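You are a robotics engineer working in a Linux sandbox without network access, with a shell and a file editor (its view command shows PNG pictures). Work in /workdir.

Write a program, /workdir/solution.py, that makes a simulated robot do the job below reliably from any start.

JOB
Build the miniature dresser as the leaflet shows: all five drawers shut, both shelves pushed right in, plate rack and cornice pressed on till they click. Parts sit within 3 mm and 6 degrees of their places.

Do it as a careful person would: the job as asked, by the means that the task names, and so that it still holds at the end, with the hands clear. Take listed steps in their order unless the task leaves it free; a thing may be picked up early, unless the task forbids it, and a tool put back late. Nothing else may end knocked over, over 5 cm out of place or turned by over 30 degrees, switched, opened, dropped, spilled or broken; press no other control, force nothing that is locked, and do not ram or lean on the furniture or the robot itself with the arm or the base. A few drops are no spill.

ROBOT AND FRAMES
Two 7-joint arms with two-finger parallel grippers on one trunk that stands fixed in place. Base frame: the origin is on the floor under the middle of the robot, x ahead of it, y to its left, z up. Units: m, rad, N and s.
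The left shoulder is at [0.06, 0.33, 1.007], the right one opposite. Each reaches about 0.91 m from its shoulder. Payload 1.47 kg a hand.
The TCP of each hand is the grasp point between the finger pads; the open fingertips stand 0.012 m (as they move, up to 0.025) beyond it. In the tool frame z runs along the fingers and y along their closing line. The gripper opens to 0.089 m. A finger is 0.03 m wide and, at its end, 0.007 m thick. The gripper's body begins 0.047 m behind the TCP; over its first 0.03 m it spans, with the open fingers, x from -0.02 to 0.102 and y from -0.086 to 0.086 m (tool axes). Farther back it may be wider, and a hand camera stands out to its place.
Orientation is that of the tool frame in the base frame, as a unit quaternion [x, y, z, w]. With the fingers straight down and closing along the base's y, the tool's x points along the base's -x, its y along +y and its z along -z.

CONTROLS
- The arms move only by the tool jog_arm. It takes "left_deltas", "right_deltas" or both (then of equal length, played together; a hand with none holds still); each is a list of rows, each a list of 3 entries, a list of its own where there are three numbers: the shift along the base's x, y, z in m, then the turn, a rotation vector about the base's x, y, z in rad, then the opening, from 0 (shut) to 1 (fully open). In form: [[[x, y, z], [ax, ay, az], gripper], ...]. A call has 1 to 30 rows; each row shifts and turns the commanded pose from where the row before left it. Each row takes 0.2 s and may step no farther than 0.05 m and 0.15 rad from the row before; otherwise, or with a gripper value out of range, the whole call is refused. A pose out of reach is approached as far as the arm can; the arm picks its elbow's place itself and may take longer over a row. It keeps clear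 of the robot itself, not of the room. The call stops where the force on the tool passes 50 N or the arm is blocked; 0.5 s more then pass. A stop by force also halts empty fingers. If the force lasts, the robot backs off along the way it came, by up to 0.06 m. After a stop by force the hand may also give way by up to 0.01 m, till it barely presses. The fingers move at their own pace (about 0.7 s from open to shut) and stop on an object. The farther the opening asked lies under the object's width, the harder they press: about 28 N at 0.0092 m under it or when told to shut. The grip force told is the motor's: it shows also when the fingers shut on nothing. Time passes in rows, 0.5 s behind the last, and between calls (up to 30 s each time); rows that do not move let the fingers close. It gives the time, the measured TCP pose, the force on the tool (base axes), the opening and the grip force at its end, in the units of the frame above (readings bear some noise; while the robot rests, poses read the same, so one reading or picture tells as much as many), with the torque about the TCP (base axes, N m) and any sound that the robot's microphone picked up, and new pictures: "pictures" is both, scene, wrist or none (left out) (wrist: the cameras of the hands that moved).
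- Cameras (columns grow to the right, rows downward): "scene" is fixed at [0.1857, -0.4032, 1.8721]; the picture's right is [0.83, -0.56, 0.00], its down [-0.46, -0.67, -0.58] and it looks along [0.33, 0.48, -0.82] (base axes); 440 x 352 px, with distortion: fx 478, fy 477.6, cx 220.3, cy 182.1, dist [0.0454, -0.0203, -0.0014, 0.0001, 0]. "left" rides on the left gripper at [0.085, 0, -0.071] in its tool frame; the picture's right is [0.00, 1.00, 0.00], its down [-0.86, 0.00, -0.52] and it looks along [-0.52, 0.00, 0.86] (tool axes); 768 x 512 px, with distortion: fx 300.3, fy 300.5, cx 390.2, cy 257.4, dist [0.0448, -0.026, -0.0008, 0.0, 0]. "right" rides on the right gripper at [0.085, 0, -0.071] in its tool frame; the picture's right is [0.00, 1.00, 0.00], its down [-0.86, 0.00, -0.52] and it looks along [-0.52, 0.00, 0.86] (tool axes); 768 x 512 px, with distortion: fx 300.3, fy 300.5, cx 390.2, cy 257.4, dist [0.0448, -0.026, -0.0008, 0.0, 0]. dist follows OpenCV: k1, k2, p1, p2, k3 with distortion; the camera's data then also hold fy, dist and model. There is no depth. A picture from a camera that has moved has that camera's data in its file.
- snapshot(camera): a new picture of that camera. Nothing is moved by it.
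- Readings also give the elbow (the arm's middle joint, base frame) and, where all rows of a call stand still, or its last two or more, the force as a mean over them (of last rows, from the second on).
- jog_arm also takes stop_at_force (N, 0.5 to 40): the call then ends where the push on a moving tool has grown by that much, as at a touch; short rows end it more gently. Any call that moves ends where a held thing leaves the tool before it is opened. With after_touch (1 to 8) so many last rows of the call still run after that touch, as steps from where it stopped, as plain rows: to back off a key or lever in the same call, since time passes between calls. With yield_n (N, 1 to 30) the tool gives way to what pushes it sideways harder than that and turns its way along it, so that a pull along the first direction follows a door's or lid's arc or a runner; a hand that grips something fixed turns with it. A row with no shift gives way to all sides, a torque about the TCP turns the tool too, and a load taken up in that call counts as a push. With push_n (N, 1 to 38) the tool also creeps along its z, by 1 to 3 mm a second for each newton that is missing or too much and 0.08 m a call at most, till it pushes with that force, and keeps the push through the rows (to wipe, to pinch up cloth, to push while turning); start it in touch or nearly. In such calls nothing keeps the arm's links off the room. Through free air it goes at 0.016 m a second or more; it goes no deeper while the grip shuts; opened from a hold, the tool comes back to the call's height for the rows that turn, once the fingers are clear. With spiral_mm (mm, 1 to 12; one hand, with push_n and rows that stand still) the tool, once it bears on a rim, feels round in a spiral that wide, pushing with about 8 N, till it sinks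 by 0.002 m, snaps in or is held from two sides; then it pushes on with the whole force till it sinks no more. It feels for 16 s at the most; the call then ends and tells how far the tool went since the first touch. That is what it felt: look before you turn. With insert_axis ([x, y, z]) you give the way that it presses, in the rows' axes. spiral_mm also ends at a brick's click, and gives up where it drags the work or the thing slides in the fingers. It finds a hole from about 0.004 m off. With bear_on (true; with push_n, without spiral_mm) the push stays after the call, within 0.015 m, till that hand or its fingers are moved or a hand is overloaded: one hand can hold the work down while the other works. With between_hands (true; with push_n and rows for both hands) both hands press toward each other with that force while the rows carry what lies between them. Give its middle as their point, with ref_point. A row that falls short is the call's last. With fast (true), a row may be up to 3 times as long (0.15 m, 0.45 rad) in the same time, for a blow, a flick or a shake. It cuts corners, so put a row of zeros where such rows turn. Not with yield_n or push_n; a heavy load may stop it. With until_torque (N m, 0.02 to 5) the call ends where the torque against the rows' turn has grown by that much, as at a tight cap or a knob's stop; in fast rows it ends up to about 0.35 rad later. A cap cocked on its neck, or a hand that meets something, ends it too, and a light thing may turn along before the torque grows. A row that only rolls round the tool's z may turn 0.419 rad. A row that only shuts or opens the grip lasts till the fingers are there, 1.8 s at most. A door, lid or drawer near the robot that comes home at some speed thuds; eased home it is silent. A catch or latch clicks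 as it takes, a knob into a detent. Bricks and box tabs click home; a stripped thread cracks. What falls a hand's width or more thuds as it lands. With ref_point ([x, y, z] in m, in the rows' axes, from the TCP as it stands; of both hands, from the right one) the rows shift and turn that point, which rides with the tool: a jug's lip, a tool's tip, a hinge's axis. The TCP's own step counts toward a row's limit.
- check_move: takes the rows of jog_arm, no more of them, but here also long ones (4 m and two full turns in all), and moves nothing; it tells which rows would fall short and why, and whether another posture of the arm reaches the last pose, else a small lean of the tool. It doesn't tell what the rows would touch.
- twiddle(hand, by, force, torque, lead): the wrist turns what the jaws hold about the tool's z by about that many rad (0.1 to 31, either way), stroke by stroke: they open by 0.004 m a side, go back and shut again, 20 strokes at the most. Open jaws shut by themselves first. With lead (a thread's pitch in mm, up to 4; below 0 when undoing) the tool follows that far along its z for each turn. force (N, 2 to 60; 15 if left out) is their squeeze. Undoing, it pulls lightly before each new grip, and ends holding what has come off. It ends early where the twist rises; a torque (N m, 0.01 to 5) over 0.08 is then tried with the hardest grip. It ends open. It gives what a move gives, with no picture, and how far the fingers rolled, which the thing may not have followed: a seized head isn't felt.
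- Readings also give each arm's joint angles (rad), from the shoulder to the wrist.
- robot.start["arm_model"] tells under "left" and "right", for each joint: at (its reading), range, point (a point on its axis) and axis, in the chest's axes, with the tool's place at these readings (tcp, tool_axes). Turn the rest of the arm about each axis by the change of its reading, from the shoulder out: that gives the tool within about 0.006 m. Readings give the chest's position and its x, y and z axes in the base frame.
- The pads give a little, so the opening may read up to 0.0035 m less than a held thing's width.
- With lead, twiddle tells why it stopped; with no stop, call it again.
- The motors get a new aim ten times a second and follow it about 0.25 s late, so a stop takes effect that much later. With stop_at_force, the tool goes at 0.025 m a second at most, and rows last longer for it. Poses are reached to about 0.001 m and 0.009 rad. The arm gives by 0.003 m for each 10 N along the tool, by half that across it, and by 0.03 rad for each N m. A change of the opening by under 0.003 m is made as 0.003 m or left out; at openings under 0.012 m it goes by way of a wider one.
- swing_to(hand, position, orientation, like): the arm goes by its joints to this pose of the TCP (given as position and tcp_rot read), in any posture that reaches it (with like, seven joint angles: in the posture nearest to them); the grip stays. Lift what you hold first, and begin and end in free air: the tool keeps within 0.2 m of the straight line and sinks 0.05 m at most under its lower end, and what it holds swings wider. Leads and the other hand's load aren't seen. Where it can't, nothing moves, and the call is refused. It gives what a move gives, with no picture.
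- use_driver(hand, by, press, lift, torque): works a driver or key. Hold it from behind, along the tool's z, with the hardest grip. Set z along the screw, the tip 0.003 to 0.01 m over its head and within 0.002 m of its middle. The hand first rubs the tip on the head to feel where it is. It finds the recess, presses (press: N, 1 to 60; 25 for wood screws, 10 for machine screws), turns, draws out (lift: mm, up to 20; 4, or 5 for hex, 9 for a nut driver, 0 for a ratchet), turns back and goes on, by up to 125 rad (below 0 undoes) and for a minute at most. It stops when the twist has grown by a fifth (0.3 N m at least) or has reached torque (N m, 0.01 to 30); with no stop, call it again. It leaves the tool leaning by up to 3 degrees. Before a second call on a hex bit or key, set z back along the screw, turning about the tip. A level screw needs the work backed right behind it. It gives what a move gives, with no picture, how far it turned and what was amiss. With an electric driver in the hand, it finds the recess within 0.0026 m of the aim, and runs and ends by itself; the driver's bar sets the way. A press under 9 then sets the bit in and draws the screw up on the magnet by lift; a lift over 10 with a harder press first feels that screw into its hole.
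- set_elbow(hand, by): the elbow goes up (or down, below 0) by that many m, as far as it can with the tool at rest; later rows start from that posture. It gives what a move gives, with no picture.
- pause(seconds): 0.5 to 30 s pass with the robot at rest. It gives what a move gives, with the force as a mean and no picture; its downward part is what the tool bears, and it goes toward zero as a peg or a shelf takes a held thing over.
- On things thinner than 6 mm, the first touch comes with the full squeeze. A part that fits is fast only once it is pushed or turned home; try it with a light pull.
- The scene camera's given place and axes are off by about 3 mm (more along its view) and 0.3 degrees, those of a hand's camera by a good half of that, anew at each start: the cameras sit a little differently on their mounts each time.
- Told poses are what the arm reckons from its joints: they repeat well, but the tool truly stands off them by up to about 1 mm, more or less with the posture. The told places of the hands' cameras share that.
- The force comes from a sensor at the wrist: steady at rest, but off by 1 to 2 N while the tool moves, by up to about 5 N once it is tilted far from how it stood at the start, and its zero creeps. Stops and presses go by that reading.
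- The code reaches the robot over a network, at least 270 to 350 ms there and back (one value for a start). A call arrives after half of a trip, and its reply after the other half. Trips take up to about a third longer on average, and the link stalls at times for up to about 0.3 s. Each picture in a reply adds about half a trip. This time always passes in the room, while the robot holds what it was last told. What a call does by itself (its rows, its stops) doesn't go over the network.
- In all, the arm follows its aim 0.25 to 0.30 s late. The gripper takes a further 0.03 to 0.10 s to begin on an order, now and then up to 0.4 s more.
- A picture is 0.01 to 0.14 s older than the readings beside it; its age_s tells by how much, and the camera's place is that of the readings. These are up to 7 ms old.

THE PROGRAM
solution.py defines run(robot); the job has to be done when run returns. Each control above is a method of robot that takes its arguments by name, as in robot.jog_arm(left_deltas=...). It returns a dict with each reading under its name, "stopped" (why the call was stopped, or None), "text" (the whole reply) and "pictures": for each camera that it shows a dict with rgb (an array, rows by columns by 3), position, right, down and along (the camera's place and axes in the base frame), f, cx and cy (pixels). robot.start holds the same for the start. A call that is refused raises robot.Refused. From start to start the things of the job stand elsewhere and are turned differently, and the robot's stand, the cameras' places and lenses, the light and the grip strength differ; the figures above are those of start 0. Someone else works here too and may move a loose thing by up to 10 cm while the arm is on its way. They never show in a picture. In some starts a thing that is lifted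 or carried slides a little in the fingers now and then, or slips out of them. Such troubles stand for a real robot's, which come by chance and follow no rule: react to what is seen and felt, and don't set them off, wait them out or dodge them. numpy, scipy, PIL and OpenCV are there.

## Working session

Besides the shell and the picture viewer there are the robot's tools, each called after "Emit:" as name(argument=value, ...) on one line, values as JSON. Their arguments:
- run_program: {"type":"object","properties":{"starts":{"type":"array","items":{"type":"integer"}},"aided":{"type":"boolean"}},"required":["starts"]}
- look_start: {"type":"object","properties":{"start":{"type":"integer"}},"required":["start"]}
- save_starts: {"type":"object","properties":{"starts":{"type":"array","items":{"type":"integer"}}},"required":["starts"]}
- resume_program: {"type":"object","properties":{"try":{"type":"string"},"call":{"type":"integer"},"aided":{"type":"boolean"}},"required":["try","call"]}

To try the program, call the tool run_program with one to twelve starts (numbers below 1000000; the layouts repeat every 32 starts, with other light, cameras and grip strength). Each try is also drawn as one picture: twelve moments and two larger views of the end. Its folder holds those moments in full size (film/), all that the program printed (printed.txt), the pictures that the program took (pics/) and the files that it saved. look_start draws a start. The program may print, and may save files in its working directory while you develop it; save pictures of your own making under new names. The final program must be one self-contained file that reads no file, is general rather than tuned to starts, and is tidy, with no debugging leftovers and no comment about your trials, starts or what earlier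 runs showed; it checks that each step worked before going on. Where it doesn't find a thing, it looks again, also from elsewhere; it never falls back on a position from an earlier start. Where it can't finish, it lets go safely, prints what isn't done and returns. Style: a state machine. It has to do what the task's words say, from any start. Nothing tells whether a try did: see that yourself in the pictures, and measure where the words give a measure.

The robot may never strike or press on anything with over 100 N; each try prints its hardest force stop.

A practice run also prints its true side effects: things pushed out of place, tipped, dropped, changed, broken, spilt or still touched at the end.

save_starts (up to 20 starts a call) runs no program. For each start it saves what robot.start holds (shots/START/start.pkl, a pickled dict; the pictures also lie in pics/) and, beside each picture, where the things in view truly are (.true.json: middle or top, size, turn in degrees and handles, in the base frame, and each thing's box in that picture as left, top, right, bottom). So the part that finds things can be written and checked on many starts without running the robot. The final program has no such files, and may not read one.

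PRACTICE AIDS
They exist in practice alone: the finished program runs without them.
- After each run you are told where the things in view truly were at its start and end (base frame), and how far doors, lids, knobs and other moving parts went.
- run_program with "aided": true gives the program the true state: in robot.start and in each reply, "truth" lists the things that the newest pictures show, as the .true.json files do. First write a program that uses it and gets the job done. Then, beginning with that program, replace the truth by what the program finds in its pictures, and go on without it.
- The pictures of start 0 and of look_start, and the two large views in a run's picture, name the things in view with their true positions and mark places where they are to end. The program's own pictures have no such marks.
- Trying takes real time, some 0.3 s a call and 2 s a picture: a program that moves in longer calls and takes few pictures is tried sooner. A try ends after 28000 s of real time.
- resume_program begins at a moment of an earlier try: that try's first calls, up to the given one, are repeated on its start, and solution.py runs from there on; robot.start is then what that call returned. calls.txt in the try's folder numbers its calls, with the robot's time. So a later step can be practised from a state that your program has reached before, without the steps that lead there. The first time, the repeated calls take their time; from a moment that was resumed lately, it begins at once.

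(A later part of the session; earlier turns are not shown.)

View /workdir/dev/v/a.png

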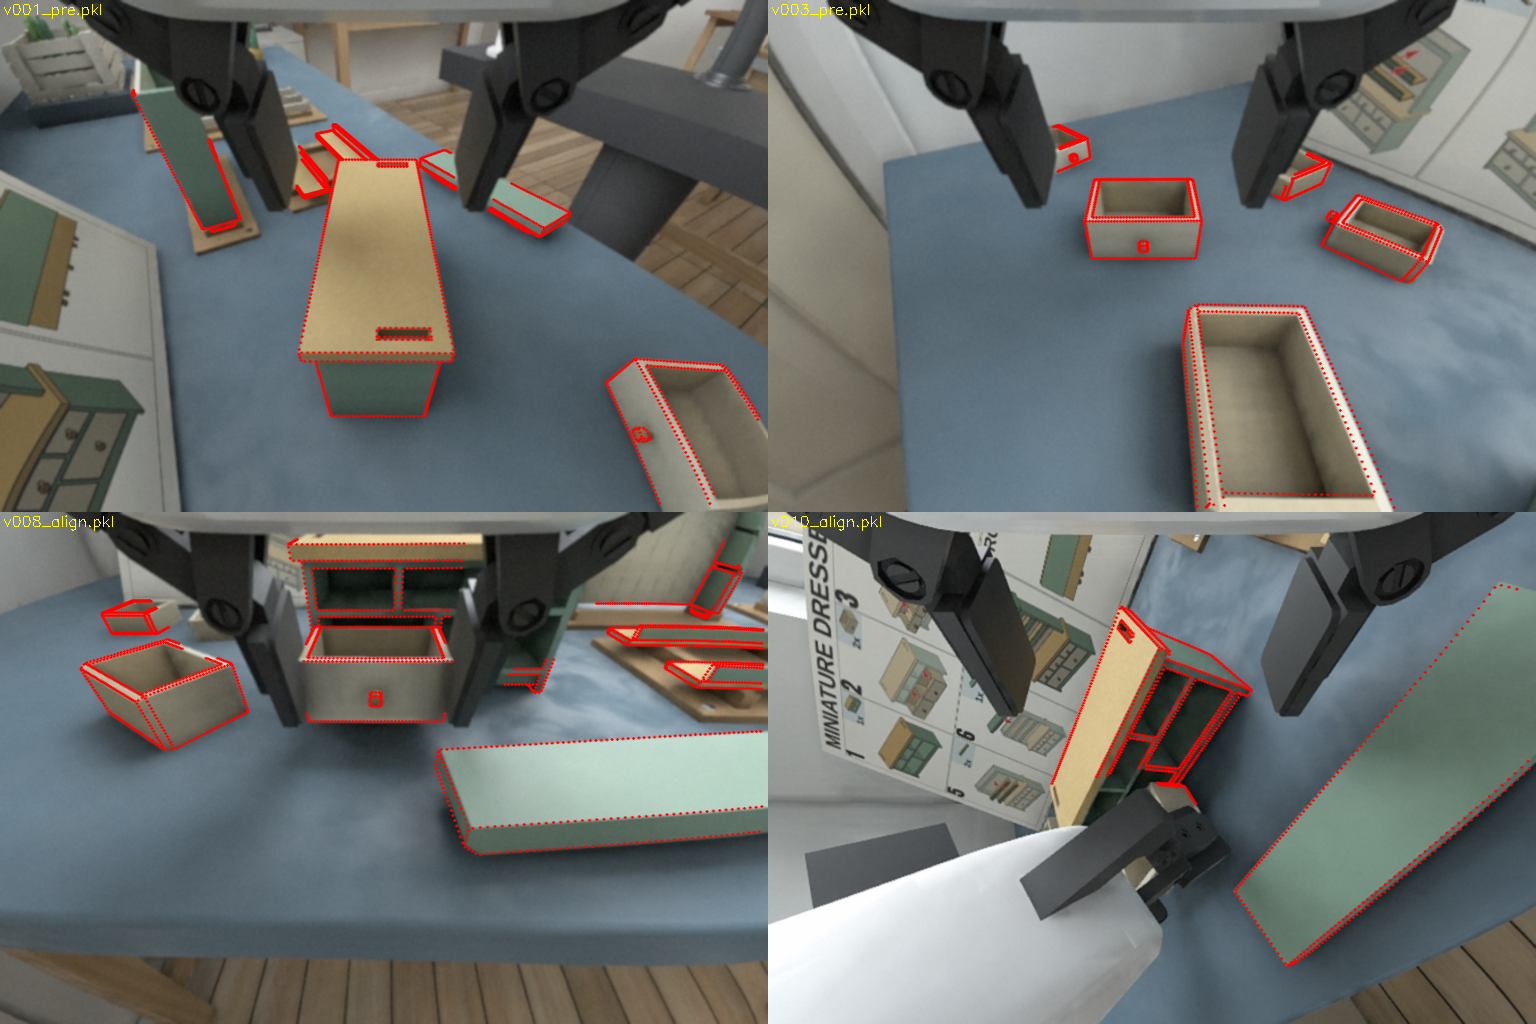

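```bash
cd /workdir; ls; wc -l src/* dev/*.py; cat src/10_math.py src/20_shape.py src/25_blocks.py
```

```text
__pycache__
dev
pics
runs
shots
solution.py
src
start0
   107 src/10_math.py
   100 src/20_shape.py
    76 src/25_blocks.py
   202 src/30_fit.py
   104 src/40_arm.py
    44 src/45_hand.py
   149 src/48_parts.py
   117 src/60_rig.py
   123 src/65_plan.py
   125 src/70_work.py
    20 dev/core.py
    12 dev/e1.py
    45 dev/e2.py
    44 dev/e3.py
    51 dev/e4.py
    17 dev/k0.py
    43 dev/lib0.py
    20 dev/m_base.py
    20 dev/m_drw.py
    30 dev/m_fin.py
    35 dev/m_fin2.py
    26 dev/m_rack.py
    29 dev/m_room.py
    21 dev/m_shelf.py
    12 dev/m_shelf2.py
   108 dev/meas.py
    18 dev/ortho.py
    16 dev/r2.py
    27 dev/rect.py
    14 dev/show.py
    12 dev/t1.py
    16 dev/t_hand.py
    14 dev/tab.py
    16 dev/vv.py
    43 dev/x1.py
    77 dev/x_lib.py
    12 dev/z.py
  1945 total
import functools
import itertools
from types import SimpleNamespace

import cv2
import numpy as np
from scipy.sparse.csgraph import dijkstra
from scipy.spatial import ConvexHull, cKDTree
from scipy.spatial.transform import Rotation

MM = 0.001
DEG = np.pi / 180
EX, EY, EZ = np.eye(3)


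# ---------------------------------------------------------------- poses (4 x 4)

def unit(v):
    v = np.asarray(v, float)
    return v / np.linalg.norm(v)


def pose(p=(0, 0, 0), R=None):
    T = np.eye(4)
    T[:3, 3] = p
    if R is not None:
        T[:3, :3] = R
    return T


def shift(x=0.0, y=0.0, z=0.0):
    return pose((x, y, z))


def turn(vector):
    return pose(R=cv2.Rodrigues(np.asarray(vector, float))[0])


def inv(T):
    return pose(-T[:3, :3].T @ T[:3, 3], T[:3, :3].T)


def apply(T, points):
    return np.asarray(points) @ T[:3, :3].T + T[:3, 3]


def rotvec(R):
    return Rotation.from_matrix(R[:3, :3]).as_rotvec()


def upright(x, y, z, yaw):
    return shift(x, y, z) @ turn(EZ * yaw)


def heading(v):
    return np.arctan2(v[1], v[0])


def level(angle):
    return np.array([np.cos(angle), np.sin(angle), 0.0])


def wrap(angle):
    return (angle + np.pi) % (2 * np.pi) - np.pi


def axes(z, y):
    """The rotation with this z axis whose y axis is nearest to the given one."""
    z = unit(z)
    y = unit(np.asarray(y, float) - z * np.dot(y, z))
    return np.column_stack([np.cross(y, z), y, z])


def moved(T, by):
    return pose(by) @ T


def turned_about(T, point, vector):
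    return pose(point) @ turn(vector) @ pose(-np.asarray(point)) @ T


def gap(A, B):
    """The distance and the angle between two poses."""
    return np.linalg.norm(A[:3, 3] - B[:3, 3]), np.linalg.norm(rotvec(A[:3, :3] @ B[:3, :3].T))


def blend(A, B, s):
    R = turn(rotvec(B[:3, :3] @ A[:3, :3].T) * s)[:3, :3] @ A[:3, :3]
    return pose(A[:3, 3] + s * (B[:3, 3] - A[:3, 3]), R)


def nudge(T, step):
    """T shifted and turned in its own axes by the six numbers of step."""
    return T @ pose(step[:3], turn(step[3:])[:3, :3])


def offset(A, B):
    """The step with which nudge takes A to B."""
    D = inv(A) @ B
    return np.concatenate([D[:3, 3], rotvec(D)])




def placed(poses, points):
    """The points at each of the poses."""
    return points @ poses[:, :3, :3].transpose(0, 2, 1) + poses[:, None, :3, 3]
# ---------------------------------------------------------------- shapes

def box(x0, x1, y0, y1, z0, z1):
    return np.array(list(itertools.product((x0, x1), (y0, y1), (z0, z1))), float)


def hull(*point_sets):
    return np.vstack(point_sets)


def mirrored(points):
    return points * (-1, 1, 1)


def facets(points):
    """The planes of a convex solid and its edges, as pairs of point numbers."""
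    planes = []
    for plane in ConvexHull(points).equations:
        if not any(np.allclose(plane, other, atol=1e-7) for other in planes):
            planes.append(plane)
    planes = np.array(planes)
    on = np.abs(points @ planes[:, :3].T + planes[:, 3]) < 1e-7
    corners = np.flatnonzero(on.sum(1) >= 3)
    return planes, [(a, b) for a, b in itertools.combinations(corners, 2)
                    if (on[a] & on[b]).sum() >= 2 and np.abs(points[a] - points[b]).max() > 1e-7]


class Shape:
    """A union of coloured convex solids (given in mm), with points along the edges that show."""

    def __init__(self, solids, spacing=2.0):
        self.solids = [points * MM for points, _ in solids]
        self.colours = [colour for _, colour in solids]
        found = [facets(points) for points in self.solids]
        self.planes = np.zeros((len(found), max(len(p) for p, _ in found), 4))
        self.planes[..., 3] = -1
        rows, spots = [], []
        for k, (planes, edges) in enumerate(found):
            self.planes[k, :len(planes)] = planes
            for a, b in edges:
                A, B = self.solids[k][a], self.solids[k][b]
                count = max(1, round(np.linalg.norm(B - A) / (spacing * MM)))
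                for s in (np.arange(count) + 0.5) / count:
                    rows.append([*(A + s * (B - A)), *unit(B - A)])
                    spots.append((k, a, b, s))
        rows = np.array(rows)
        keep = self.true_edges(rows[:, :3], rows[:, 3:])
        self.points, self.dirs = rows[keep, :3], rows[keep, 3:]
        self.spots = [spot for spot, k in zip(spots, keep) if k]
        corners = np.vstack(self.solids)
        self.low, self.high = corners.min(0), corners.max(0)
        self.centre, self.half = (self.low + self.high) / 2, (self.high - self.low) / 2

    def depth_inside(self, points):
        """How deep each point lies in each solid; below zero outside."""
        return -(points @ self.planes[..., :3].reshape(-1, 3).T + self.planes[..., 3].ravel()).reshape(
            len(points), *self.planes.shape[:2]).max(2)

    def true_edges(self, points, dirs):
        """Keeps outer corners and changes of colour; drops seams and buried edges."""
        u = np.cross(dirs, unit((0.31, 0.57, 0.76)))
        u /= np.linalg.norm(u, axis=1, keepdims=True)
        v = np.cross(dirs, u)
        numbers = np.unique(self.colours, return_inverse=True)[1] + 1
        ring = np.zeros((len(points), 36), int)
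        for i, a in enumerate(np.arange(36) * 10 * DEG):
            inside = self.depth_inside(points + 0.05 * MM * (np.cos(a) * u + np.sin(a) * v)) > -1e-9
            ring[:, i] = np.where(inside.any(1), numbers[inside.argmax(1)], 0)
        empty = ring == 0
        rim = np.where(~empty & (np.roll(empty, 1, 1) | np.roll(empty, -1, 1)), ring, 0)
        two_colours = rim.max(1) != np.where(rim > 0, rim, 99).min(1)
        keep = (empty.sum(1) > 19) | (two_colours & (empty.sum(1) > 4))
        for i, j in sorted(cKDTree(points).query_pairs(0.9 * MM)):
            same_line = np.linalg.norm(np.cross(points[i] - points[j], dirs[i])) < 1e-6
            if keep[i] and same_line and abs(dirs[i] @ dirs[j]) > 0.999:
                keep[j] = False
        return keep

    def spans(self, origins, rays, shrink=0.0):
        """Where rays enter and leave each solid, in units of their length."""
        normals = self.planes[..., :3].reshape(-1, 3).T
        shape = (len(rays), *self.planes.shape[:2])
        speed = (rays @ normals).reshape(shape)
        height = (np.atleast_2d(origins) @ normals + self.planes[..., 3].ravel() + shrink).reshape(-1, *shape[1:])
        speed = np.where(np.abs(speed) < 1e-12, 1e-12, speed)
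        t = -height / speed
        return np.where(speed < 0, t, -np.inf).max(2), np.where(speed > 0, t, np.inf).min(2)

    def hides(self, eye, points, shrink=0.04 * MM):
        """Which points this shape hides from the eye, all in the shape's own frame."""
        enter, leave = self.spans(eye, points - eye, shrink)
        return ((enter < leave) & (enter < 1) & (leave > 0)).any(1)

    def first_hit(self, eye, rays):
        """The number of the solid that each ray meets first (-1 for none), and how far along."""
        enter, leave = self.spans(eye, rays)
        enter = np.where((enter < leave) & (enter > 0), enter, np.inf)
        return np.where(np.isfinite(enter.min(1)), enter.argmin(1), -1), enter.min(1)




class Blocks:
    """Boxes with rounded edges, for telling what would be touched and what is hidden."""

    def __init__(self, rows=()):
        """Each row holds a pose, the three half sizes and the rounding."""
        self.rows = list(rows)
        self.poses = np.reshape([row[0] for row in self.rows], (-1, 4, 4))
        self.halves = np.reshape([row[1] for row in self.rows], (-1, 3))
        self.rounds = np.array([row[2] for row in self.rows], float)

    @staticmethod
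    def of(*limits):
        """From the limits x0, x1, y0, y1, z0, z1 of each box, in mm."""
        pairs = np.reshape(limits, (-1, 3, 2)) * MM
        return Blocks((pose(pair.mean(1)), np.ptp(pair, axis=1) / 2, 0.0) for pair in pairs)

    @staticmethod
    def rod(a, b, radius):
        frame = pose((a + b) / 2, axes(b - a, (0.31, 0.57, 0.76)))
        return Blocks([(frame, (0, 0, np.linalg.norm(b - a) / 2), radius)])

    def __add__(self, other):
        return Blocks(self.rows + other.rows)

    def at(self, T, grown=0.0):
        return Blocks((T @ frame, half, rounding + grown) for frame, half, rounding in self.rows)

    def local(self, points, which=slice(None)):
        poses = self.poses[which]
        turned = points.astype(np.float32) @ poses[:, :3, :3].transpose(1, 2, 0).reshape(3, -1).astype(np.float32)
        origins = np.einsum("bi,bij->jb", poses[:, :3, 3], poses[:, :3, :3]).astype(np.float32)
        return turned.reshape(len(points), 3, len(poses)) - origins

    def distance(self, points, which=slice(None)):
        """From each point to each box; below zero inside."""
        out = np.abs(self.local(points, which)) - self.halves[which].T.astype(np.float32)
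        deepest = np.minimum(np.maximum(np.maximum(out[:, 0], out[:, 1]), out[:, 2]), 0)
        out = np.maximum(out, 0) ** 2
        return np.sqrt(out[:, 0] + out[:, 1] + out[:, 2]) + deepest - self.rounds[which]

    def clearance(self, centres, radii, enough=0.05):
        """For each row of balls, the least gap to any box."""
        gaps = np.full(len(centres), enough)
        for start in range(0, len(centres) if self.rows else 0, 24):
            some = centres[start:start + 24]
            middle = some.mean(1)
            extent = (np.linalg.norm(some - middle[:, None], axis=2) + radii).max(1)
            near = (self.distance(middle) < extent[:, None] + enough).any(0)
            if near.any():
                found = self.distance(some.reshape(-1, 3), near).min(1).reshape(some.shape[:2]) - radii
                gaps[start:start + 24] = np.minimum(enough, found.min(1))
        return gaps

    def hides(self, eye, points):
        if not self.rows:
            return np.zeros(len(points), bool)
        start = self.local(eye[None])
        ray = self.local(points) - start
        ray[np.abs(ray) < 1e-9] = 1e-9
        size = (self.halves.T + self.rounds).astype(np.float32)
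        one, two = (-size - start) / ray, (size - start) / ray
        enter, leave = np.minimum(one, two).max(1), np.maximum(one, two).min(1)
        return ((enter < leave) & (enter < 1) & (enter > 0)).any(1)

    def balls(self, least=3 * MM, most=22 * MM):
        """Centres and radii of balls that fill the boxes."""
        centres, radii = [], []
        for frame, half, rounding in self.rows:
            radius = np.clip(min(half), least, most)
            lines = [np.linspace(-1, 1, int(np.ceil(1.3 * (h - radius) / radius)) + 1) * (h - radius) if h > radius
                     else [0.0] for h in half]
            centres.extend(apply(frame, list(itertools.product(*lines))))
            radii.extend([1.1 * radius + rounding] * (len(centres) - len(radii)))
        return np.array(centres), np.array(radii)
```

```bash
cd /workdir; cat src/30_fit.py src/40_arm.py src/45_hand.py
```

```text
# ---------------------------------------------------------------- fitting shapes to pictures

class View:
    """A picture with its camera, and with the hands as they stood when it was taken."""

    def __init__(self, picture, camera, tools=None, screens=Blocks()):
        self.image = cv2.GaussianBlur(np.asarray(picture["rgb"], np.float32), (0, 0), 0.6)
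        self.focus = np.array([picture["f"], picture.get("fy", picture["f"])])
        self.centre = np.array([picture["cx"], picture["cy"]])
        self.dist = picture.get("dist", np.zeros(5))
        self.camera, self.tools, self.screens = camera, tools, screens
        steps = np.linalg.norm(self.image[::4, 1:] - self.image[::4, :-1], axis=2)
        self.grain = max(1.0, float(np.median(steps)))

    def pixels(self, q):
        """Where points in the camera's frame fall in the picture."""
        depth = np.maximum(q[..., 2], 1e-6)
        x, y = q[..., 0] / depth, q[..., 1] / depth
        k1, k2, p1, p2, k3 = self.dist
        r2 = x * x + y * y
        near = np.minimum(r2, 2.2)
        swell = 1 + near * (k1 + near * (k2 + near * k3))
        return np.stack([x * swell + 2 * p1 * x * y + p2 * (near + 2 * x * x),
                         y * swell + p1 * (near + 2 * y * y) + 2 * p2 * x * y], -1) * self.focus + self.centre

    def inside(self, q, border=4):
        uv = self.pixels(q)
        size = np.array(self.image.shape[1::-1])
        return ((q[..., 2] > 0.02) & (np.hypot(q[..., 0], q[..., 1]) < 1.4 * q[..., 2])
                & (uv > border).all(-1) & (uv < size - 1 - border).all(-1))

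    def shows(self, points, things=()):
        """Which points of the room are in the picture, and hidden by no hand and no given thing."""
        seen = self.inside(apply(inv(self.camera), points))
        for thing in things:
            if seen.any():
                back = inv(thing.pose_in(self))
                seen[seen] = ~thing.shape.hides(apply(back, self.camera[:3, 3]), apply(back, points[seen]))
        seen[seen] = ~self.screens.hides(self.camera[:3, 3], points[seen])
        return seen

    def sample(self, uv):
        uv = np.atleast_3d(uv).astype(np.float32) if uv.ndim == 3 else uv[None].astype(np.float32)
        return cv2.remap(self.image, uv[..., 0], uv[..., 1], cv2.INTER_CUBIC, borderMode=cv2.BORDER_REPLICATE)

    def colours(self, points):
        if not len(points):
            return np.zeros((0, 3))
        return np.maximum(self.sample(self.pixels(apply(inv(self.camera), points)))[0], 1)


class Thing:
    """A shape and its pose: in the room, or in the tool's frame while a hand holds it."""

    def __init__(self, shape, T, hand=None, name=""):
        self.shape, self.T, self.hand, self.name = shape, T, hand, name

    def pose_in(self, view):
        return view.tools[self.hand] @ self.T if self.hand else self.T

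    def at(self, T):
        return Thing(self.shape, T, self.hand, self.name)


class Trace:
    """The edge points of one thing that one view should show."""

    def __init__(self, thing, view, others=(), limit=700):
        self.thing, self.view = thing, view
        shape = thing.shape
        seen = view.shows(apply(thing.pose_in(view), shape.points), [thing, *others])
        self.points, self.dirs = shape.points[seen], shape.dirs[seen]
        self.place(view.camera)
        self.weight = np.clip(self.stretch / 500, 0, 1)
        a, b = cKDTree(self.uv).query_pairs(4.0, output_type="ndarray").T
        apart = np.abs(((self.uv[a] - self.uv[b]) * self.normal[a]).sum(1))
        crowded = (apart > 0.4) & (apart < 2.6) & (np.abs((self.normal[a] * self.normal[b]).sum(1)) > 0.95)
        self.weight[np.union1d(a[crowded], b[crowded])] *= 0.25
        some = slice(None, None, max(1, int(np.ceil(len(self.points) / limit))))
        self.points, self.dirs, self.weight = self.points[some], self.dirs[some], self.weight[some]
        self.place(view.camera)

    def place(self, camera):
        """Projects the points; also how each moves across its edge as the thing or the camera moves."""
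        M = inv(camera) @ self.thing.pose_in(self.view)
        q = apply(M, self.points)
        self.uv = self.view.pixels(q)
        slopes = np.stack([self.view.pixels(q + 1e-5 * e) - self.uv for e in np.eye(3)], 2) / 1e-5
        along = np.einsum("nij,nj->ni", slopes, self.dirs @ M[:3, :3].T)
        self.stretch = np.linalg.norm(along, axis=1) + 1e-9
        self.tangent = along / self.stretch[:, None]
        self.normal = self.tangent[:, ::-1] * (-1, 1)
        across = np.einsum("ni,nij->nj", self.normal, slopes)
        own = across @ M[:3, :3]
        self.by_thing = np.hstack([own, np.cross(self.points, own)])
        self.by_camera = -np.hstack([across, np.cross(q, across)])

    def edges(self, reach):
        """Looks across each edge, every half pixel: the offsets, and each step's place and strength."""
        offsets = np.arange(-reach - 1, reach + 1.1, 0.5)
        line = self.uv[:, None] + self.normal[:, None] * offsets[:, None]
        profile = sum(self.view.sample(line + self.tangent[:, None] * s) for s in (-2, -0.7, 0.7, 2)) / 4
        slope = np.linalg.norm(profile[:, 2:] - profile[:, :-2], axis=2)
        before, here, after = slope[:, :-2], slope[:, 1:-1], slope[:, 2:]
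        strength = np.where((here > before) & (here >= after), here ** 2 / (here ** 2 + (1.8 * self.view.grain) ** 2), 0)
        strength *= here > 0.35 * cv2.dilate(slope, np.ones((1, 11)))[:, 1:-1]
        fine = 0.25 * (before - after) / np.minimum(before - 2 * here + after, -1e-6)
        return offsets[2:-2], offsets[2:-2] + np.clip(fine, -0.25, 0.25), strength

    def match(self, reach):
        """For each point the offset of the likeliest edge, and its strength."""
        _, places, strength = self.edges(reach)
        best = (strength * np.exp(-0.5 * (places / (0.6 * reach)) ** 2)).argmax(1)
        rows = np.arange(len(best))
        return places[rows, best], strength[rows, best]


def traces_of(thing, views, others=(), limit=700):
    traces = [Trace(thing, view, [o for o in others if o is not thing], limit) for view in views]
    return [trace for trace in traces if len(trace.points) >= 6]


def support(thing, views, others=(), slack=0.9):
    """The share of a thing's edges that the pictures show where they should be."""
    total = found = 0.0
    for trace in traces_of(thing, views, others, 400):
        places, strength = trace.match(2)
        found += (trace.weight * strength * np.exp(-0.5 * (places / slack) ** 2)).sum()
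        total += trace.weight.sum()
    return found / (total + 4)


def search(thing, views, spread, others=(), count=1200):
    """Moves a thing, within the six spreads (own axes), to where most of its edges show."""
    traces = traces_of(thing, views, others, max(120, 500 // len(views)))
    if not traces:
        return
    rates = np.vstack([trace.by_thing for trace in traces]) * spread
    weight = np.concatenate([trace.weight for trace in traces])
    scale = max(1.0, np.sqrt((rates ** 2).sum(1).mean()))
    reach = int(min(45, np.percentile(np.abs(rates).sum(1), 90) + 3))
    peaks = np.vstack([trace.edges(reach)[2] for trace in traces]).astype(np.float32)
    random = np.random.default_rng(0)
    steps = random.uniform(-1, 1, (count, 6))
    steps[0] = 0
    for blur in (0.16 * scale, 0.09 * scale, 0.04 * scale, 0.0):
        blur = max(blur, 0.8)
        table = peaks.copy()
        for k in range(1, min(int(5 * blur) + 1, peaks.shape[1])):
            fade = np.float32(np.exp(-0.5 * (k / 2 / blur) ** 2))
            table[:, k:] = np.maximum(table[:, k:], fade * peaks[:, :-k])
            table[:, :-k] = np.maximum(table[:, :-k], fade * peaks[:, k:])
        table = (table - table.mean(1, keepdims=True)) * weight[:, None]
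        cells = np.clip(np.rint(2 * (steps @ rates.T + reach)).astype(int), 0, table.shape[1] - 1)
        scores = table[np.arange(len(table)), cells].sum(1)
        best = steps[np.argsort(-scores)[:count // 30]]
        steps = np.clip(np.vstack([best, np.repeat(best, 20, 0) + random.normal(0, blur / scale, (20 * len(best), 6))]), -1.2, 1.2)
    thing.T = nudge(thing.T, best[0] * spread)


def refine(things, views, spreads, others=(), priors=None, wobble=None, reaches=(3, 2, 1.5, 1.5)):
    """Fits the things together. Each is drawn toward its prior pose as its six spreads allow.

    With wobble, each camera may be off by that much (m). Returns each thing's remaining doubt.
    """
    priors = priors or [thing.T.copy() for thing in things]
    everything = [*things, *(other for other in others if other not in things)]
    n = len(things)
    stiffness = 1 / np.concatenate([*spreads, *[np.repeat([wobble or 1e-7, 2.5 * (wobble or 1e-7)], 3)] * len(views)]) ** 2
    slips = np.zeros((len(views), 6))
    for i, reach in enumerate(reaches):
        if i in (0, 2):
            traces = [(k, trace) for k, thing in enumerate(things) for trace in traces_of(thing, views, everything)]
        H = np.diag(stiffness)
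        g = stiffness * np.concatenate([*(offset(thing.T, prior) for thing, prior in zip(things, priors)), -slips.ravel()])
        rows = []
        for k, trace in traces:
            v = views.index(trace.view)
            trace.place(nudge(trace.view.camera, slips[v]))
            places, strength = trace.match(reach)
            weight = trace.weight * strength
            J = np.zeros((len(places), len(g)))
            J[:, 6 * k:6 * k + 6], J[:, 6 * (n + v):6 * (n + v) + 6] = trace.by_thing, trace.by_camera
            rows.append((J, places, weight * min(1, 60 / (weight.sum() + 1e-9)) / 0.35 ** 2))
        step, normal = np.zeros(len(g)), H
        if rows:
            J, places, weight = (np.concatenate(part) for part in zip(*rows))
            for _ in range(4):
                robust = weight / (1 + ((places - J @ step) / (reach / 3)) ** 2)
                normal = H + J.T @ (J * robust[:, None])
                step = np.linalg.solve(normal, g + J.T @ (robust * places))
        for k, thing in enumerate(things):
            thing.T = nudge(thing.T, step[6 * k:6 * k + 6])
        slips += step[6 * n:].reshape(-1, 6)
    return np.sqrt(np.diag(np.linalg.inv(normal)))[:6 * n].reshape(n, 6)


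def spread(mm, degrees):
    """Six spreads from shifts in mm and turns in degrees, each one number or three."""
    return np.concatenate([np.ones(3) * mm * MM, np.ones(3) * degrees * DEG]) + 1e-7


# ---------------------------------------------------------------- arm kinematics

def spin(axis, angles):
    """Rotations about the y (1) or z (2) axis, one for each angle."""
    c, s = np.cos(angles), np.sin(angles)
    R = np.zeros(np.shape(angles) + (3, 3))
    i, j = (axis + 1) % 3, (axis + 2) % 3
    R[..., axis, axis], R[..., i, i], R[..., j, j], R[..., j, i], R[..., i, j] = 1, c, c, s, -s
    return R


class Arm:
    """Forward and inverse kinematics. Straightened, the joints turn about z, y, z, y, z, y, z."""

    AXES = (2, 1, 2, 1, 2, 1, 2)

    def __init__(self, model, chest):
        T, points, self.sign = np.eye(4), [], np.ones(7)
        for i, (axis, point, at) in enumerate(zip(model["axis"], model["point"], model["at"])):
            points.append(apply(T, point))
            self.sign[i] = np.sign((T[:3, :3] @ axis)[self.AXES[i]])
            T = T @ turned_about(np.eye(4), point, -at * unit(axis))
        tool = T @ pose(model["tcp"], np.transpose(model["tool_axes"]))
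        self.shoulder = np.asarray(chest) + points[0]
        self.upper, self.fore, self.hand = ((b - a) * (1, 0, 1) for a, b in (
            (points[0], points[3]), (points[3], points[5]), (points[5], tool[:3, 3])))
        self.tool_axes = np.round(tool[:3, :3])
        self.low, self.high = np.transpose(model["range"])

    def frames(self, q):
        """For rows of joint angles: each link's axes, the elbow, the wrist and the tool's pose."""
        q = np.atleast_2d(q) * self.sign
        R = [spin(2, q[:, 0])]
        for i in range(1, 7):
            R.append(R[-1] @ spin(self.AXES[i], q[:, i]))
        elbow = self.shoulder + R[2] @ self.upper
        wrist = elbow + R[3] @ self.fore
        tool = np.tile(np.eye(4), (len(q), 1, 1))
        tool[:, :3, :3], tool[:, :3, 3] = R[6] @ self.tool_axes, wrist + R[5] @ self.hand
        return R, elbow, wrist, tool

    def tool(self, q):
        return self.frames(q)[3][0]

    def slack(self, q):
        """How far the nearest joint is from its end; a straight elbow counts as an end."""
        q = np.atleast_2d(q)
        return np.minimum(np.minimum(q - self.low, self.high - q).min(1), q[:, 3] - 0.42)

    def postures(self, T, step=2 * DEG):
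        """All the ways to reach a tool pose, sampled along the last joint."""
        q7 = np.arange(self.low[6], self.high[6], step)
        R6 = T[:3, :3] @ self.tool_axes.T @ spin(2, -q7)
        reach = T[:3, 3] - R6 @ self.hand - self.shoulder
        length = np.linalg.norm(reach, axis=1)
        a, b = np.linalg.norm(self.upper), np.linalg.norm(self.fore)
        bend = (length ** 2 - a * a - b * b) / (2 * a * b)
        q4 = np.arccos(np.clip(bend, -1, 1)) + np.arctan2(*self.upper[::2]) - np.arctan2(*self.fore[::2])
        reach4 = spin(1, -q4) @ self.upper + self.fore
        reach6 = np.einsum("nji,nj->ni", R6, reach)
        lean = reach4[:, 2] / np.hypot(reach6[:, 0], reach6[:, 2])
        ok = (np.abs(bend) < 1) & (np.abs(lean) < 1)
        q4, q7, R6, reach4, reach6, lean = (v[ok] for v in (q4, q7, R6, reach4, reach6, lean))
        found = []
        for side in (1, -1):
            q6 = np.arctan2(-reach6[:, 0], reach6[:, 2]) + side * np.arccos(lean)
            reach5 = np.einsum("nij,nj->ni", spin(1, q6), reach6)
            q5 = np.arctan2(0, reach4[:, 0]) - np.arctan2(reach5[:, 1], reach5[:, 0])
            R3 = R6 @ spin(1, -q6) @ spin(2, -q5) @ spin(1, -q4)
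            for flip in (1, -1):
                q1 = np.arctan2(flip * R3[:, 1, 2], flip * R3[:, 0, 2])
                q2 = flip * np.arccos(np.clip(R3[:, 2, 2], -1, 1))
                q3 = np.arctan2(flip * R3[:, 2, 1], -flip * R3[:, 2, 0])
                found.append(np.column_stack([q1, q2, q3, q4, q5, q6, q7]))
        q = (np.vstack(found) * self.sign - self.low) % (2 * np.pi) + self.low
        return q[self.slack(q) > 0]

    def jacobian(self, q):
        R, elbow, wrist, tool = self.frames(q)
        tip = tool[:, :3, 3]
        pivots = [self.shoulder] * 3 + [elbow, wrist, wrist, tip]
        about = np.stack([R[i][:, :, self.AXES[i]] * self.sign[i] for i in range(7)], 1)
        levers = np.stack([tip - p for p in pivots], 1)
        return np.concatenate([np.cross(about, levers), about], 2).transpose(0, 2, 1), tool

    def follow(self, q, poses):
        """The joint angles on the way through tool poses, from each row of q, moving least.

        Also tells for each row whether all the poses are reached.
        """
        q = np.atleast_2d(q).copy()
        track, ok = [], np.ones(len(q), bool)
        for T in poses:
            for _ in range(3):
                J, tool = self.jacobian(q)
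                D = T[:3, :3] @ tool[:, :3, :3].transpose(0, 2, 1)
                error = np.hstack([T[:3, 3] - tool[:, :3, 3], (D[:, (2, 0, 1), (1, 2, 0)] - D[:, (1, 2, 0), (2, 0, 1)]) / 2])
                Jt = J.transpose(0, 2, 1)
                q += np.clip((Jt @ np.linalg.solve(J @ Jt + 1e-4 * np.eye(6), error[..., None]))[..., 0], -0.3, 0.3)
            ok &= np.abs(error).max(1) < 2 * MM
            track.append(q.copy())
        return np.stack(track, 1), ok




# ---------------------------------------------------------------- the hand

OPEN = 0.0888
MOUNT = pose((0.085, 0, -0.071), axes((-0.517, 0, 0.856), (-0.856, 0, -0.517)))


def tip(width):
    """How far the fingertips stand beyond the TCP at this opening."""
    return np.sqrt(0.055 ** 2 - (width / 2 - 0.009) ** 2) - 0.0307


@functools.lru_cache(None)
def hand_blocks(width_mm):
    """The finger blades, and the rest of the hand, in the tool's frame."""
    y, z = width_mm / 2, tip(width_mm * MM) / MM
    blade = Blocks.of((-16, 16, y, y + 7, z - 39, z), (-10, 10, y + 5, y + 14, z - 39, z - 9))
    links = Blocks.of((-18, 18, y, y + 22, z - 56, z - 37), (-16, 16, y + 5, y + 33, z - 72, z - 54),
                      (-13, 13, 30, 52 + 0.78 * y, -88, z - 68))
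    body = Blocks.of((-28, 28, -48, 48, -85, -49), (-38, 38, -50, 50, -155, -80), (-57, -33, -17, 17, -120, -85),
                     (70, 110, -22, 22, -102, -64), (35, 80, -15, 15, -135, -95))
    other = turn(EZ * np.pi)
    wrist = Blocks.rod(-0.17 * EZ, -0.26 * EZ, 0.042)
    return blade + blade.at(other), links + links.at(other) + body + wrist


@functools.lru_cache(None)
def hand_balls(width_mm):
    blades, rest = hand_blocks(width_mm)
    bulk = Blocks(rest.rows[:-1]).at(np.eye(4), 3 * MM)
    wrist = np.outer(np.linspace(-0.17, -0.27, 4), EZ), np.full(4, 0.05)
    return tuple(np.concatenate(part) for part in zip(blades.balls(), bulk.balls(), wrist))


def finger_outline(width):
    """The edges of both fingers that stand out in the hand's own camera."""
    y = width / MM / 2
    ends = np.array([((-14.3, y, 6), (-14.3, y, -23)), ((-12, y, 10.25), (11, y, 10.25)),
                     ((14.5, y + 3.2, 11), (14.5, y + 6, 11)), ((16, y + 7.1, 7), (16, y + 7.1, -1))]) * MM
    lines = list(zip([*ends, *ends * (1, -1, 1)], (20, 16, 6, 10) * 2))
    return SimpleNamespace(points=np.vstack([np.linspace(a, b, n) for (a, b), n in lines]),
                           dirs=np.vstack([[unit(b - a)] * n for (a, b), n in lines]),
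                           hides=lambda eye, points: np.zeros(len(points), bool))
```

```bash
cd /workdir; cat src/48_parts.py
```

```text
# ---------------------------------------------------------------- the parts (mm; x across, front toward -y, z up)

class Kind:
    """A kind of part: its looks, its bulk, the ways in which it can lie and where it can be pinched.

    A pinch is the axis along which the fingers close and the box (mm) that they close on.
    """

    def __init__(self, name, solids, blocks, pinches=(), spacing=2.0):
        self.name, self.shape, self.blocks, self.pinches = name, Shape(solids, spacing), blocks, pinches
        volumes = [ConvexHull(solid).volume for solid in self.shape.solids]
        self.weight_point = np.average([solid.min(0) + solid.max(0) for solid in self.shape.solids], 0, volumes) / 2
        self.corners = np.vstack(self.shape.solids)
        self.corners = self.corners[ConvexHull(self.corners).vertices]

    def balls(self):
        return self.blocks.balls(4 * MM, 12 * MM)

    def grips(self):
        return [grip for axis, limits in self.pinches for grip in grips_on(self, axis, np.reshape(limits, (3, 2)) * MM)]

    def laid(self, down):
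        """Its pose on the plane z = 0 with this side down and its middle over the origin."""
        T = pose(R=axes(-np.asarray(down, float), EY if abs(down[1]) < 0.7 else EZ).T)
        middle = apply(T, self.shape.centre)
        return moved(T, (-middle[0], -middle[1], -apply(T, self.corners)[:, 2].min()))

    def rests(self):
        """The poses in which it stays lying, the steadiest first."""
        found = []
        for plane in facets(self.corners)[0]:
            T = self.laid(plane[:3])
            points, weight = apply(T, self.corners), apply(T, self.weight_point)
            foot = ConvexHull(points[points[:, 2] < 0.3 * MM, :2]).equations
            steadiness = -(foot[:, :2] @ weight[:2] + foot[:, 2]).max() / weight[2]
            if steadiness > 0.14 and all(plane[:3] @ other[2, :3] > -0.99 for _, other in found):
                found.append((steadiness, T))
        return [T for _, T in sorted(found, key=lambda item: -item[0])]


def grips_on(kind, axis, limits):
    """The tool poses, in a part's frame, in which the pads get enough of a pinch and the hand clears the part."""
    closing, (u, v) = np.eye(3)[axis], [i for i in range(3) if i != axis]
    width, middle = np.ptp(limits[axis]), limits.mean(1)
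    sizes = np.ptp(limits, axis=1)
    spots = np.tile(middle, (24 * 24, 1))
    spots[:, [u, v]] += (np.array(list(itertools.product(np.arange(24), repeat=2))) - 11.5) / 24 * sizes[[u, v]]
    most = min(sizes[u], 0.028) * min(sizes[v], 0.028)
    opening = min(OPEN, width + (16 if width > 8 * MM else 10) * MM)
    centres, radii = (np.concatenate(pair) for pair in zip(hand_balls(round(opening / MM)), hand_balls(round(width / MM + 4))))
    grips = []
    for angle in np.arange(24) * 15 * DEG:
        R = axes(np.cos(angle) * np.eye(3)[u] + np.sin(angle) * np.eye(3)[v], closing)
        local = (spots - middle) @ R
        span = np.abs(local[:, 0]).max() + 8 * MM
        for side in np.linspace(-span, span, 2 * int(np.ceil(span / min(0.012, span / 5))) + 1):
            under = np.abs(local[:, 0] - side) < 0.014
            for depth in local[under, 2].min() + np.array([5, 8, 11, 14, 18, 23, 28]) * MM if under.any() else ():
                held = under & (local[:, 2] < depth - 1 * MM) & (local[:, 2] > depth - 0.037)
                share = held.mean() * sizes[u] * sizes[v] / most
                if share > 0.18:
                    lever = np.linalg.norm((spots[held].mean(0) - kind.weight_point)[[u, v]])
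                    for flip in (0, np.pi):
                        T = pose(middle + R @ (side, 0, depth - tip(width)), R) @ turn(EZ * flip)
                        grips.append(SimpleNamespace(T=T, width=width, opening=opening, axis=axis, share=min(1, share), lever=lever))
    poses = np.array([grip.T for grip in grips])
    free = np.min([kind.blocks.clearance(placed(poses @ shift(z=-back), centres), radii, 0.004) for back in (0, 0.02)], 0)
    return [grip for grip, room in zip(grips, free) if room > 1.2 * MM]


def both_sides(*solids):
    return [*solids, *((mirrored(points), colour) for points, colour in solids)]


def make_base():
    green, top = "green", "yellow"
    solids = [(box(-58.8, 58.8, -25.5, 25.5, 64.2, 70), top), (box(-60.1, 60.1, -22.5, 20.5, 11, 14), green),
              (box(-60.1, 60.1, -22.5, 20.5, 41, 44), green), (box(-60.1, 60.1, -22.5, 20.5, 61, 64.2), green),
              (box(-1.5, 1.5, -22.5, 20.5, 14, 41), green), (box(-60.1, 60.1, 20.5, 23.5, 11, 64.2), green),
              (box(-60.1, 60.1, -20.7, -17.7, 4, 11), green)]
    solids += both_sides((box(58.8, 63.3, -25.5, 0.2, 64.2, 70), top), (box(58.8, 63.3, 18.7, 25.5, 64.2, 70), top),
                         (box(63.3, 68.1, -25.5, 25.5, 64.2, 70), top), (box(60.1, 64, -22.5, 23.5, 0, 64.2), green),
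                         (box(19, 22, -22.5, 20.5, 44, 61), green))
    return Kind("base", solids, Blocks.of((-64, 64, -22.5, 23.5, 0, 64), (-68, 68, -25.5, 25.5, 64, 70)),
                [(1, (-35, 35, -25.5, 25.5, 64, 70))])


def make_drawer(name, w, h):
    def ring(radius, y):
        return [(radius * np.cos(a), y, h / 2 + radius * np.sin(a)) for a in np.arange(4) * np.pi / 2 + np.pi / 4]
    solids = [(box(-w, w, 0, 3.2, 0, h), "beige"), (box(3.1 - w, w - 3.1, 3.2, 39.3, 0, 2.5), "beige"),
              (hull(box(-w, w, 39.3, 39.3, 0, h), box(1.3 - w, w - 1.3, 42.4, 42.4, 1.2, h - 1.3)), "beige"),
              *both_sides((box(w - 3.1, w, 3.2, 39.3, 0, h), "beige")), (hull(ring(2.9, -2.8), ring(2.9, -6.2)), "brown")]
    blocks = Blocks.of((-w, w, 0, 3.2, 0, h), (-w, w, 39.3, 42.4, 0, h), (-w, 3.1 - w, 0, 42.4, 0, h),
                       (w - 3.1, w, 0, 42.4, 0, h), (-w, w, 0, 42.4, 0, 2.5), (-2.5, 2.5, -6.3, 0, h / 2 - 2.5, h / 2 + 2.5))
    return Kind(name, solids, blocks, [(0, (-w, w, 0, 39, 0, h)), (1, (-w, w, 0, 42.4, 1, h - 1)), (2, (-w, w, 0, 39, 0, h))], 1.5)


def make_rack():
    def runner(z0, z1, flare0, flare1):
        return hull(box(58, 61, -14, -14, z0 + flare0, z1 - flare1), box(58, 61, -11.6, 11, z0, z1)), "green"
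    solids = [(box(-61, 61, 11, 14, 0, 96), "white"), (box(-58, 58, -14, -11, 87, 96), "green")]
    solids += both_sides((box(61, 64, -14, 14, 0, 96), "green"), runner(0, 30.1, 0, 1.1), runner(33.8, 58.1, 1.1, 1.1),
                         runner(61.8, 96, 1.1, 0), (hull(box(59, 63, -9, 9, -4, 0), box(60.2, 61.8, -7.8, 7.8, -6, -6)), "green"))
    blocks = Blocks.of((-64, -58, -14, 14, 0, 96), (58, 64, -14, 14, 0, 96), (-61, 61, 11, 14, 0, 96),
                       (-58, 58, -14, -11, 87, 96), (-63, -59, -9, 9, -6, 0), (59, 63, -9, 9, -6, 0))
    return Kind("plate rack", solids, blocks, [(1, (-50, 50, -14, 14, 87, 96)), (1, (-50, 50, 11, 14, 0, 96)),
                                               (1, (-64, -58, -14, 14, 10, 96)), (1, (58, 64, -14, 14, 10, 96)),
                                               (0, (-64, -58, -14, 11, 10, 80)), (0, (58, 64, -14, 11, 10, 80))])


def make_shelf():
    solids = [(hull(box(-60.6, 60.6, 0, 22, 0, 3.1), box(-59.6, 59.6, 24.3, 24.3, 0, 3.1)), "yellow"),
              (box(-57, 57, 0, 3, 3.1, 11), "green")]
    return Kind("shelf", solids, Blocks.of((-60.6, 60.6, 0, 24.3, 0, 3.1), (-57, 57, 0, 3, 0, 11)),
                [(1, (-59, 59, 0, 24.3, 0, 3.1)), (2, (-57, 57, 0, 3, 0, 11)), (1, (-57, 57, 0, 3, 3.1, 11))], 1.5)


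def make_cornice():
    solids = [(hull(box(-65, 65, -15, 14, 0, 0), box(-70, 70, -20, 14, 5, 13)), "green"),
              (hull(box(-57.7, 57.7, -10.7, 10.7, -4, 0), box(-56.5, 56.5, -9.5, 9.5, -6, -6)), "tan")]
    return Kind("cornice", solids, Blocks.of((-70, 70, -20, 14, 0, 13), (-57.7, 57.7, -10.7, 10.7, -6, 0)),
                [(1, (-60, 60, -20, 14, 5, 13)), (2, (-56, 56, -9.5, 9.5, -6, 13))])


BASE, RACK, SHELF, CORNICE = make_base(), make_rack(), make_shelf(), make_cornice()
WIDE, SMALL = make_drawer("wide drawer", 28.85, 26.1), make_drawer("small drawer", 18.6, 16.15)

# The table with the holders that are screwed to it, from the front left corner of its top.
BENCH = Kind("table", [(box(0, 520, -1320, 0, -28, 0), "blue"), (box(96, 201, -688, -564, 0, 4.5), "tan"),
                       (box(236, 284, -705.5, -545.5, 0, 4.5), "tan"), (box(91, 316, -874.5, -758, 0, 4.5), "tan"),
                       (box(131, 268, -1091, -914, 0, 4.5), "tan")], Blocks.of((0, 520, -1320, 0, -100, 0)), spacing=8.0)
HOLDERS = Blocks.of((96, 201, -688, -564, 0, 4.5), (102, 194, -668, -660, 0, 13), (102, 194, -592, -584, 0, 13),
                    (236, 284, -705.5, -545.5, 0, 4.5), (246, 274, -692.5, -680.5, 0, 12), (246, 274, -570.5, -558.5, 0, 12),
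                    (91, 316, -874.5, -758, 0, 4.5))
# The other kit, the walls, the window sill and the door's lever.
SURROUNDINGS = Blocks.of((102, 305, -860, -772, 0, 26), (131, 268, -1091, -914, 0, 30), (315, 470, -1095, -900, 0, 150),
                         (60, 330, -1320, -1110, 0, 130), (-1000, 600, 22, 200, -730, 1500), (535, 700, -1500, 100, -730, 1500),
                         (490, 600, -1500, -100, 110, 200), (-190, -70, -30, 50, 255, 325))
LEAFLET = Kind("leaflet", [(apply(turn(-30 * DEG * EX), box(-210, 210, 0, 1, 3, 300)), "white")],
               Blocks.of((-211, 211, -1, 12, 0, 302)).at(turn(-30 * DEG * EX)) + Blocks.of((-211, 211, 10, 170, 0, 6)), spacing=6.0)
LEAFLET_NEAR = upright(0.305, -0.356, 0, -90 * DEG)
STAND = Blocks.of((-200, 170, -470, 470, 600, 745))
TABLE_TOP = 0.73
```

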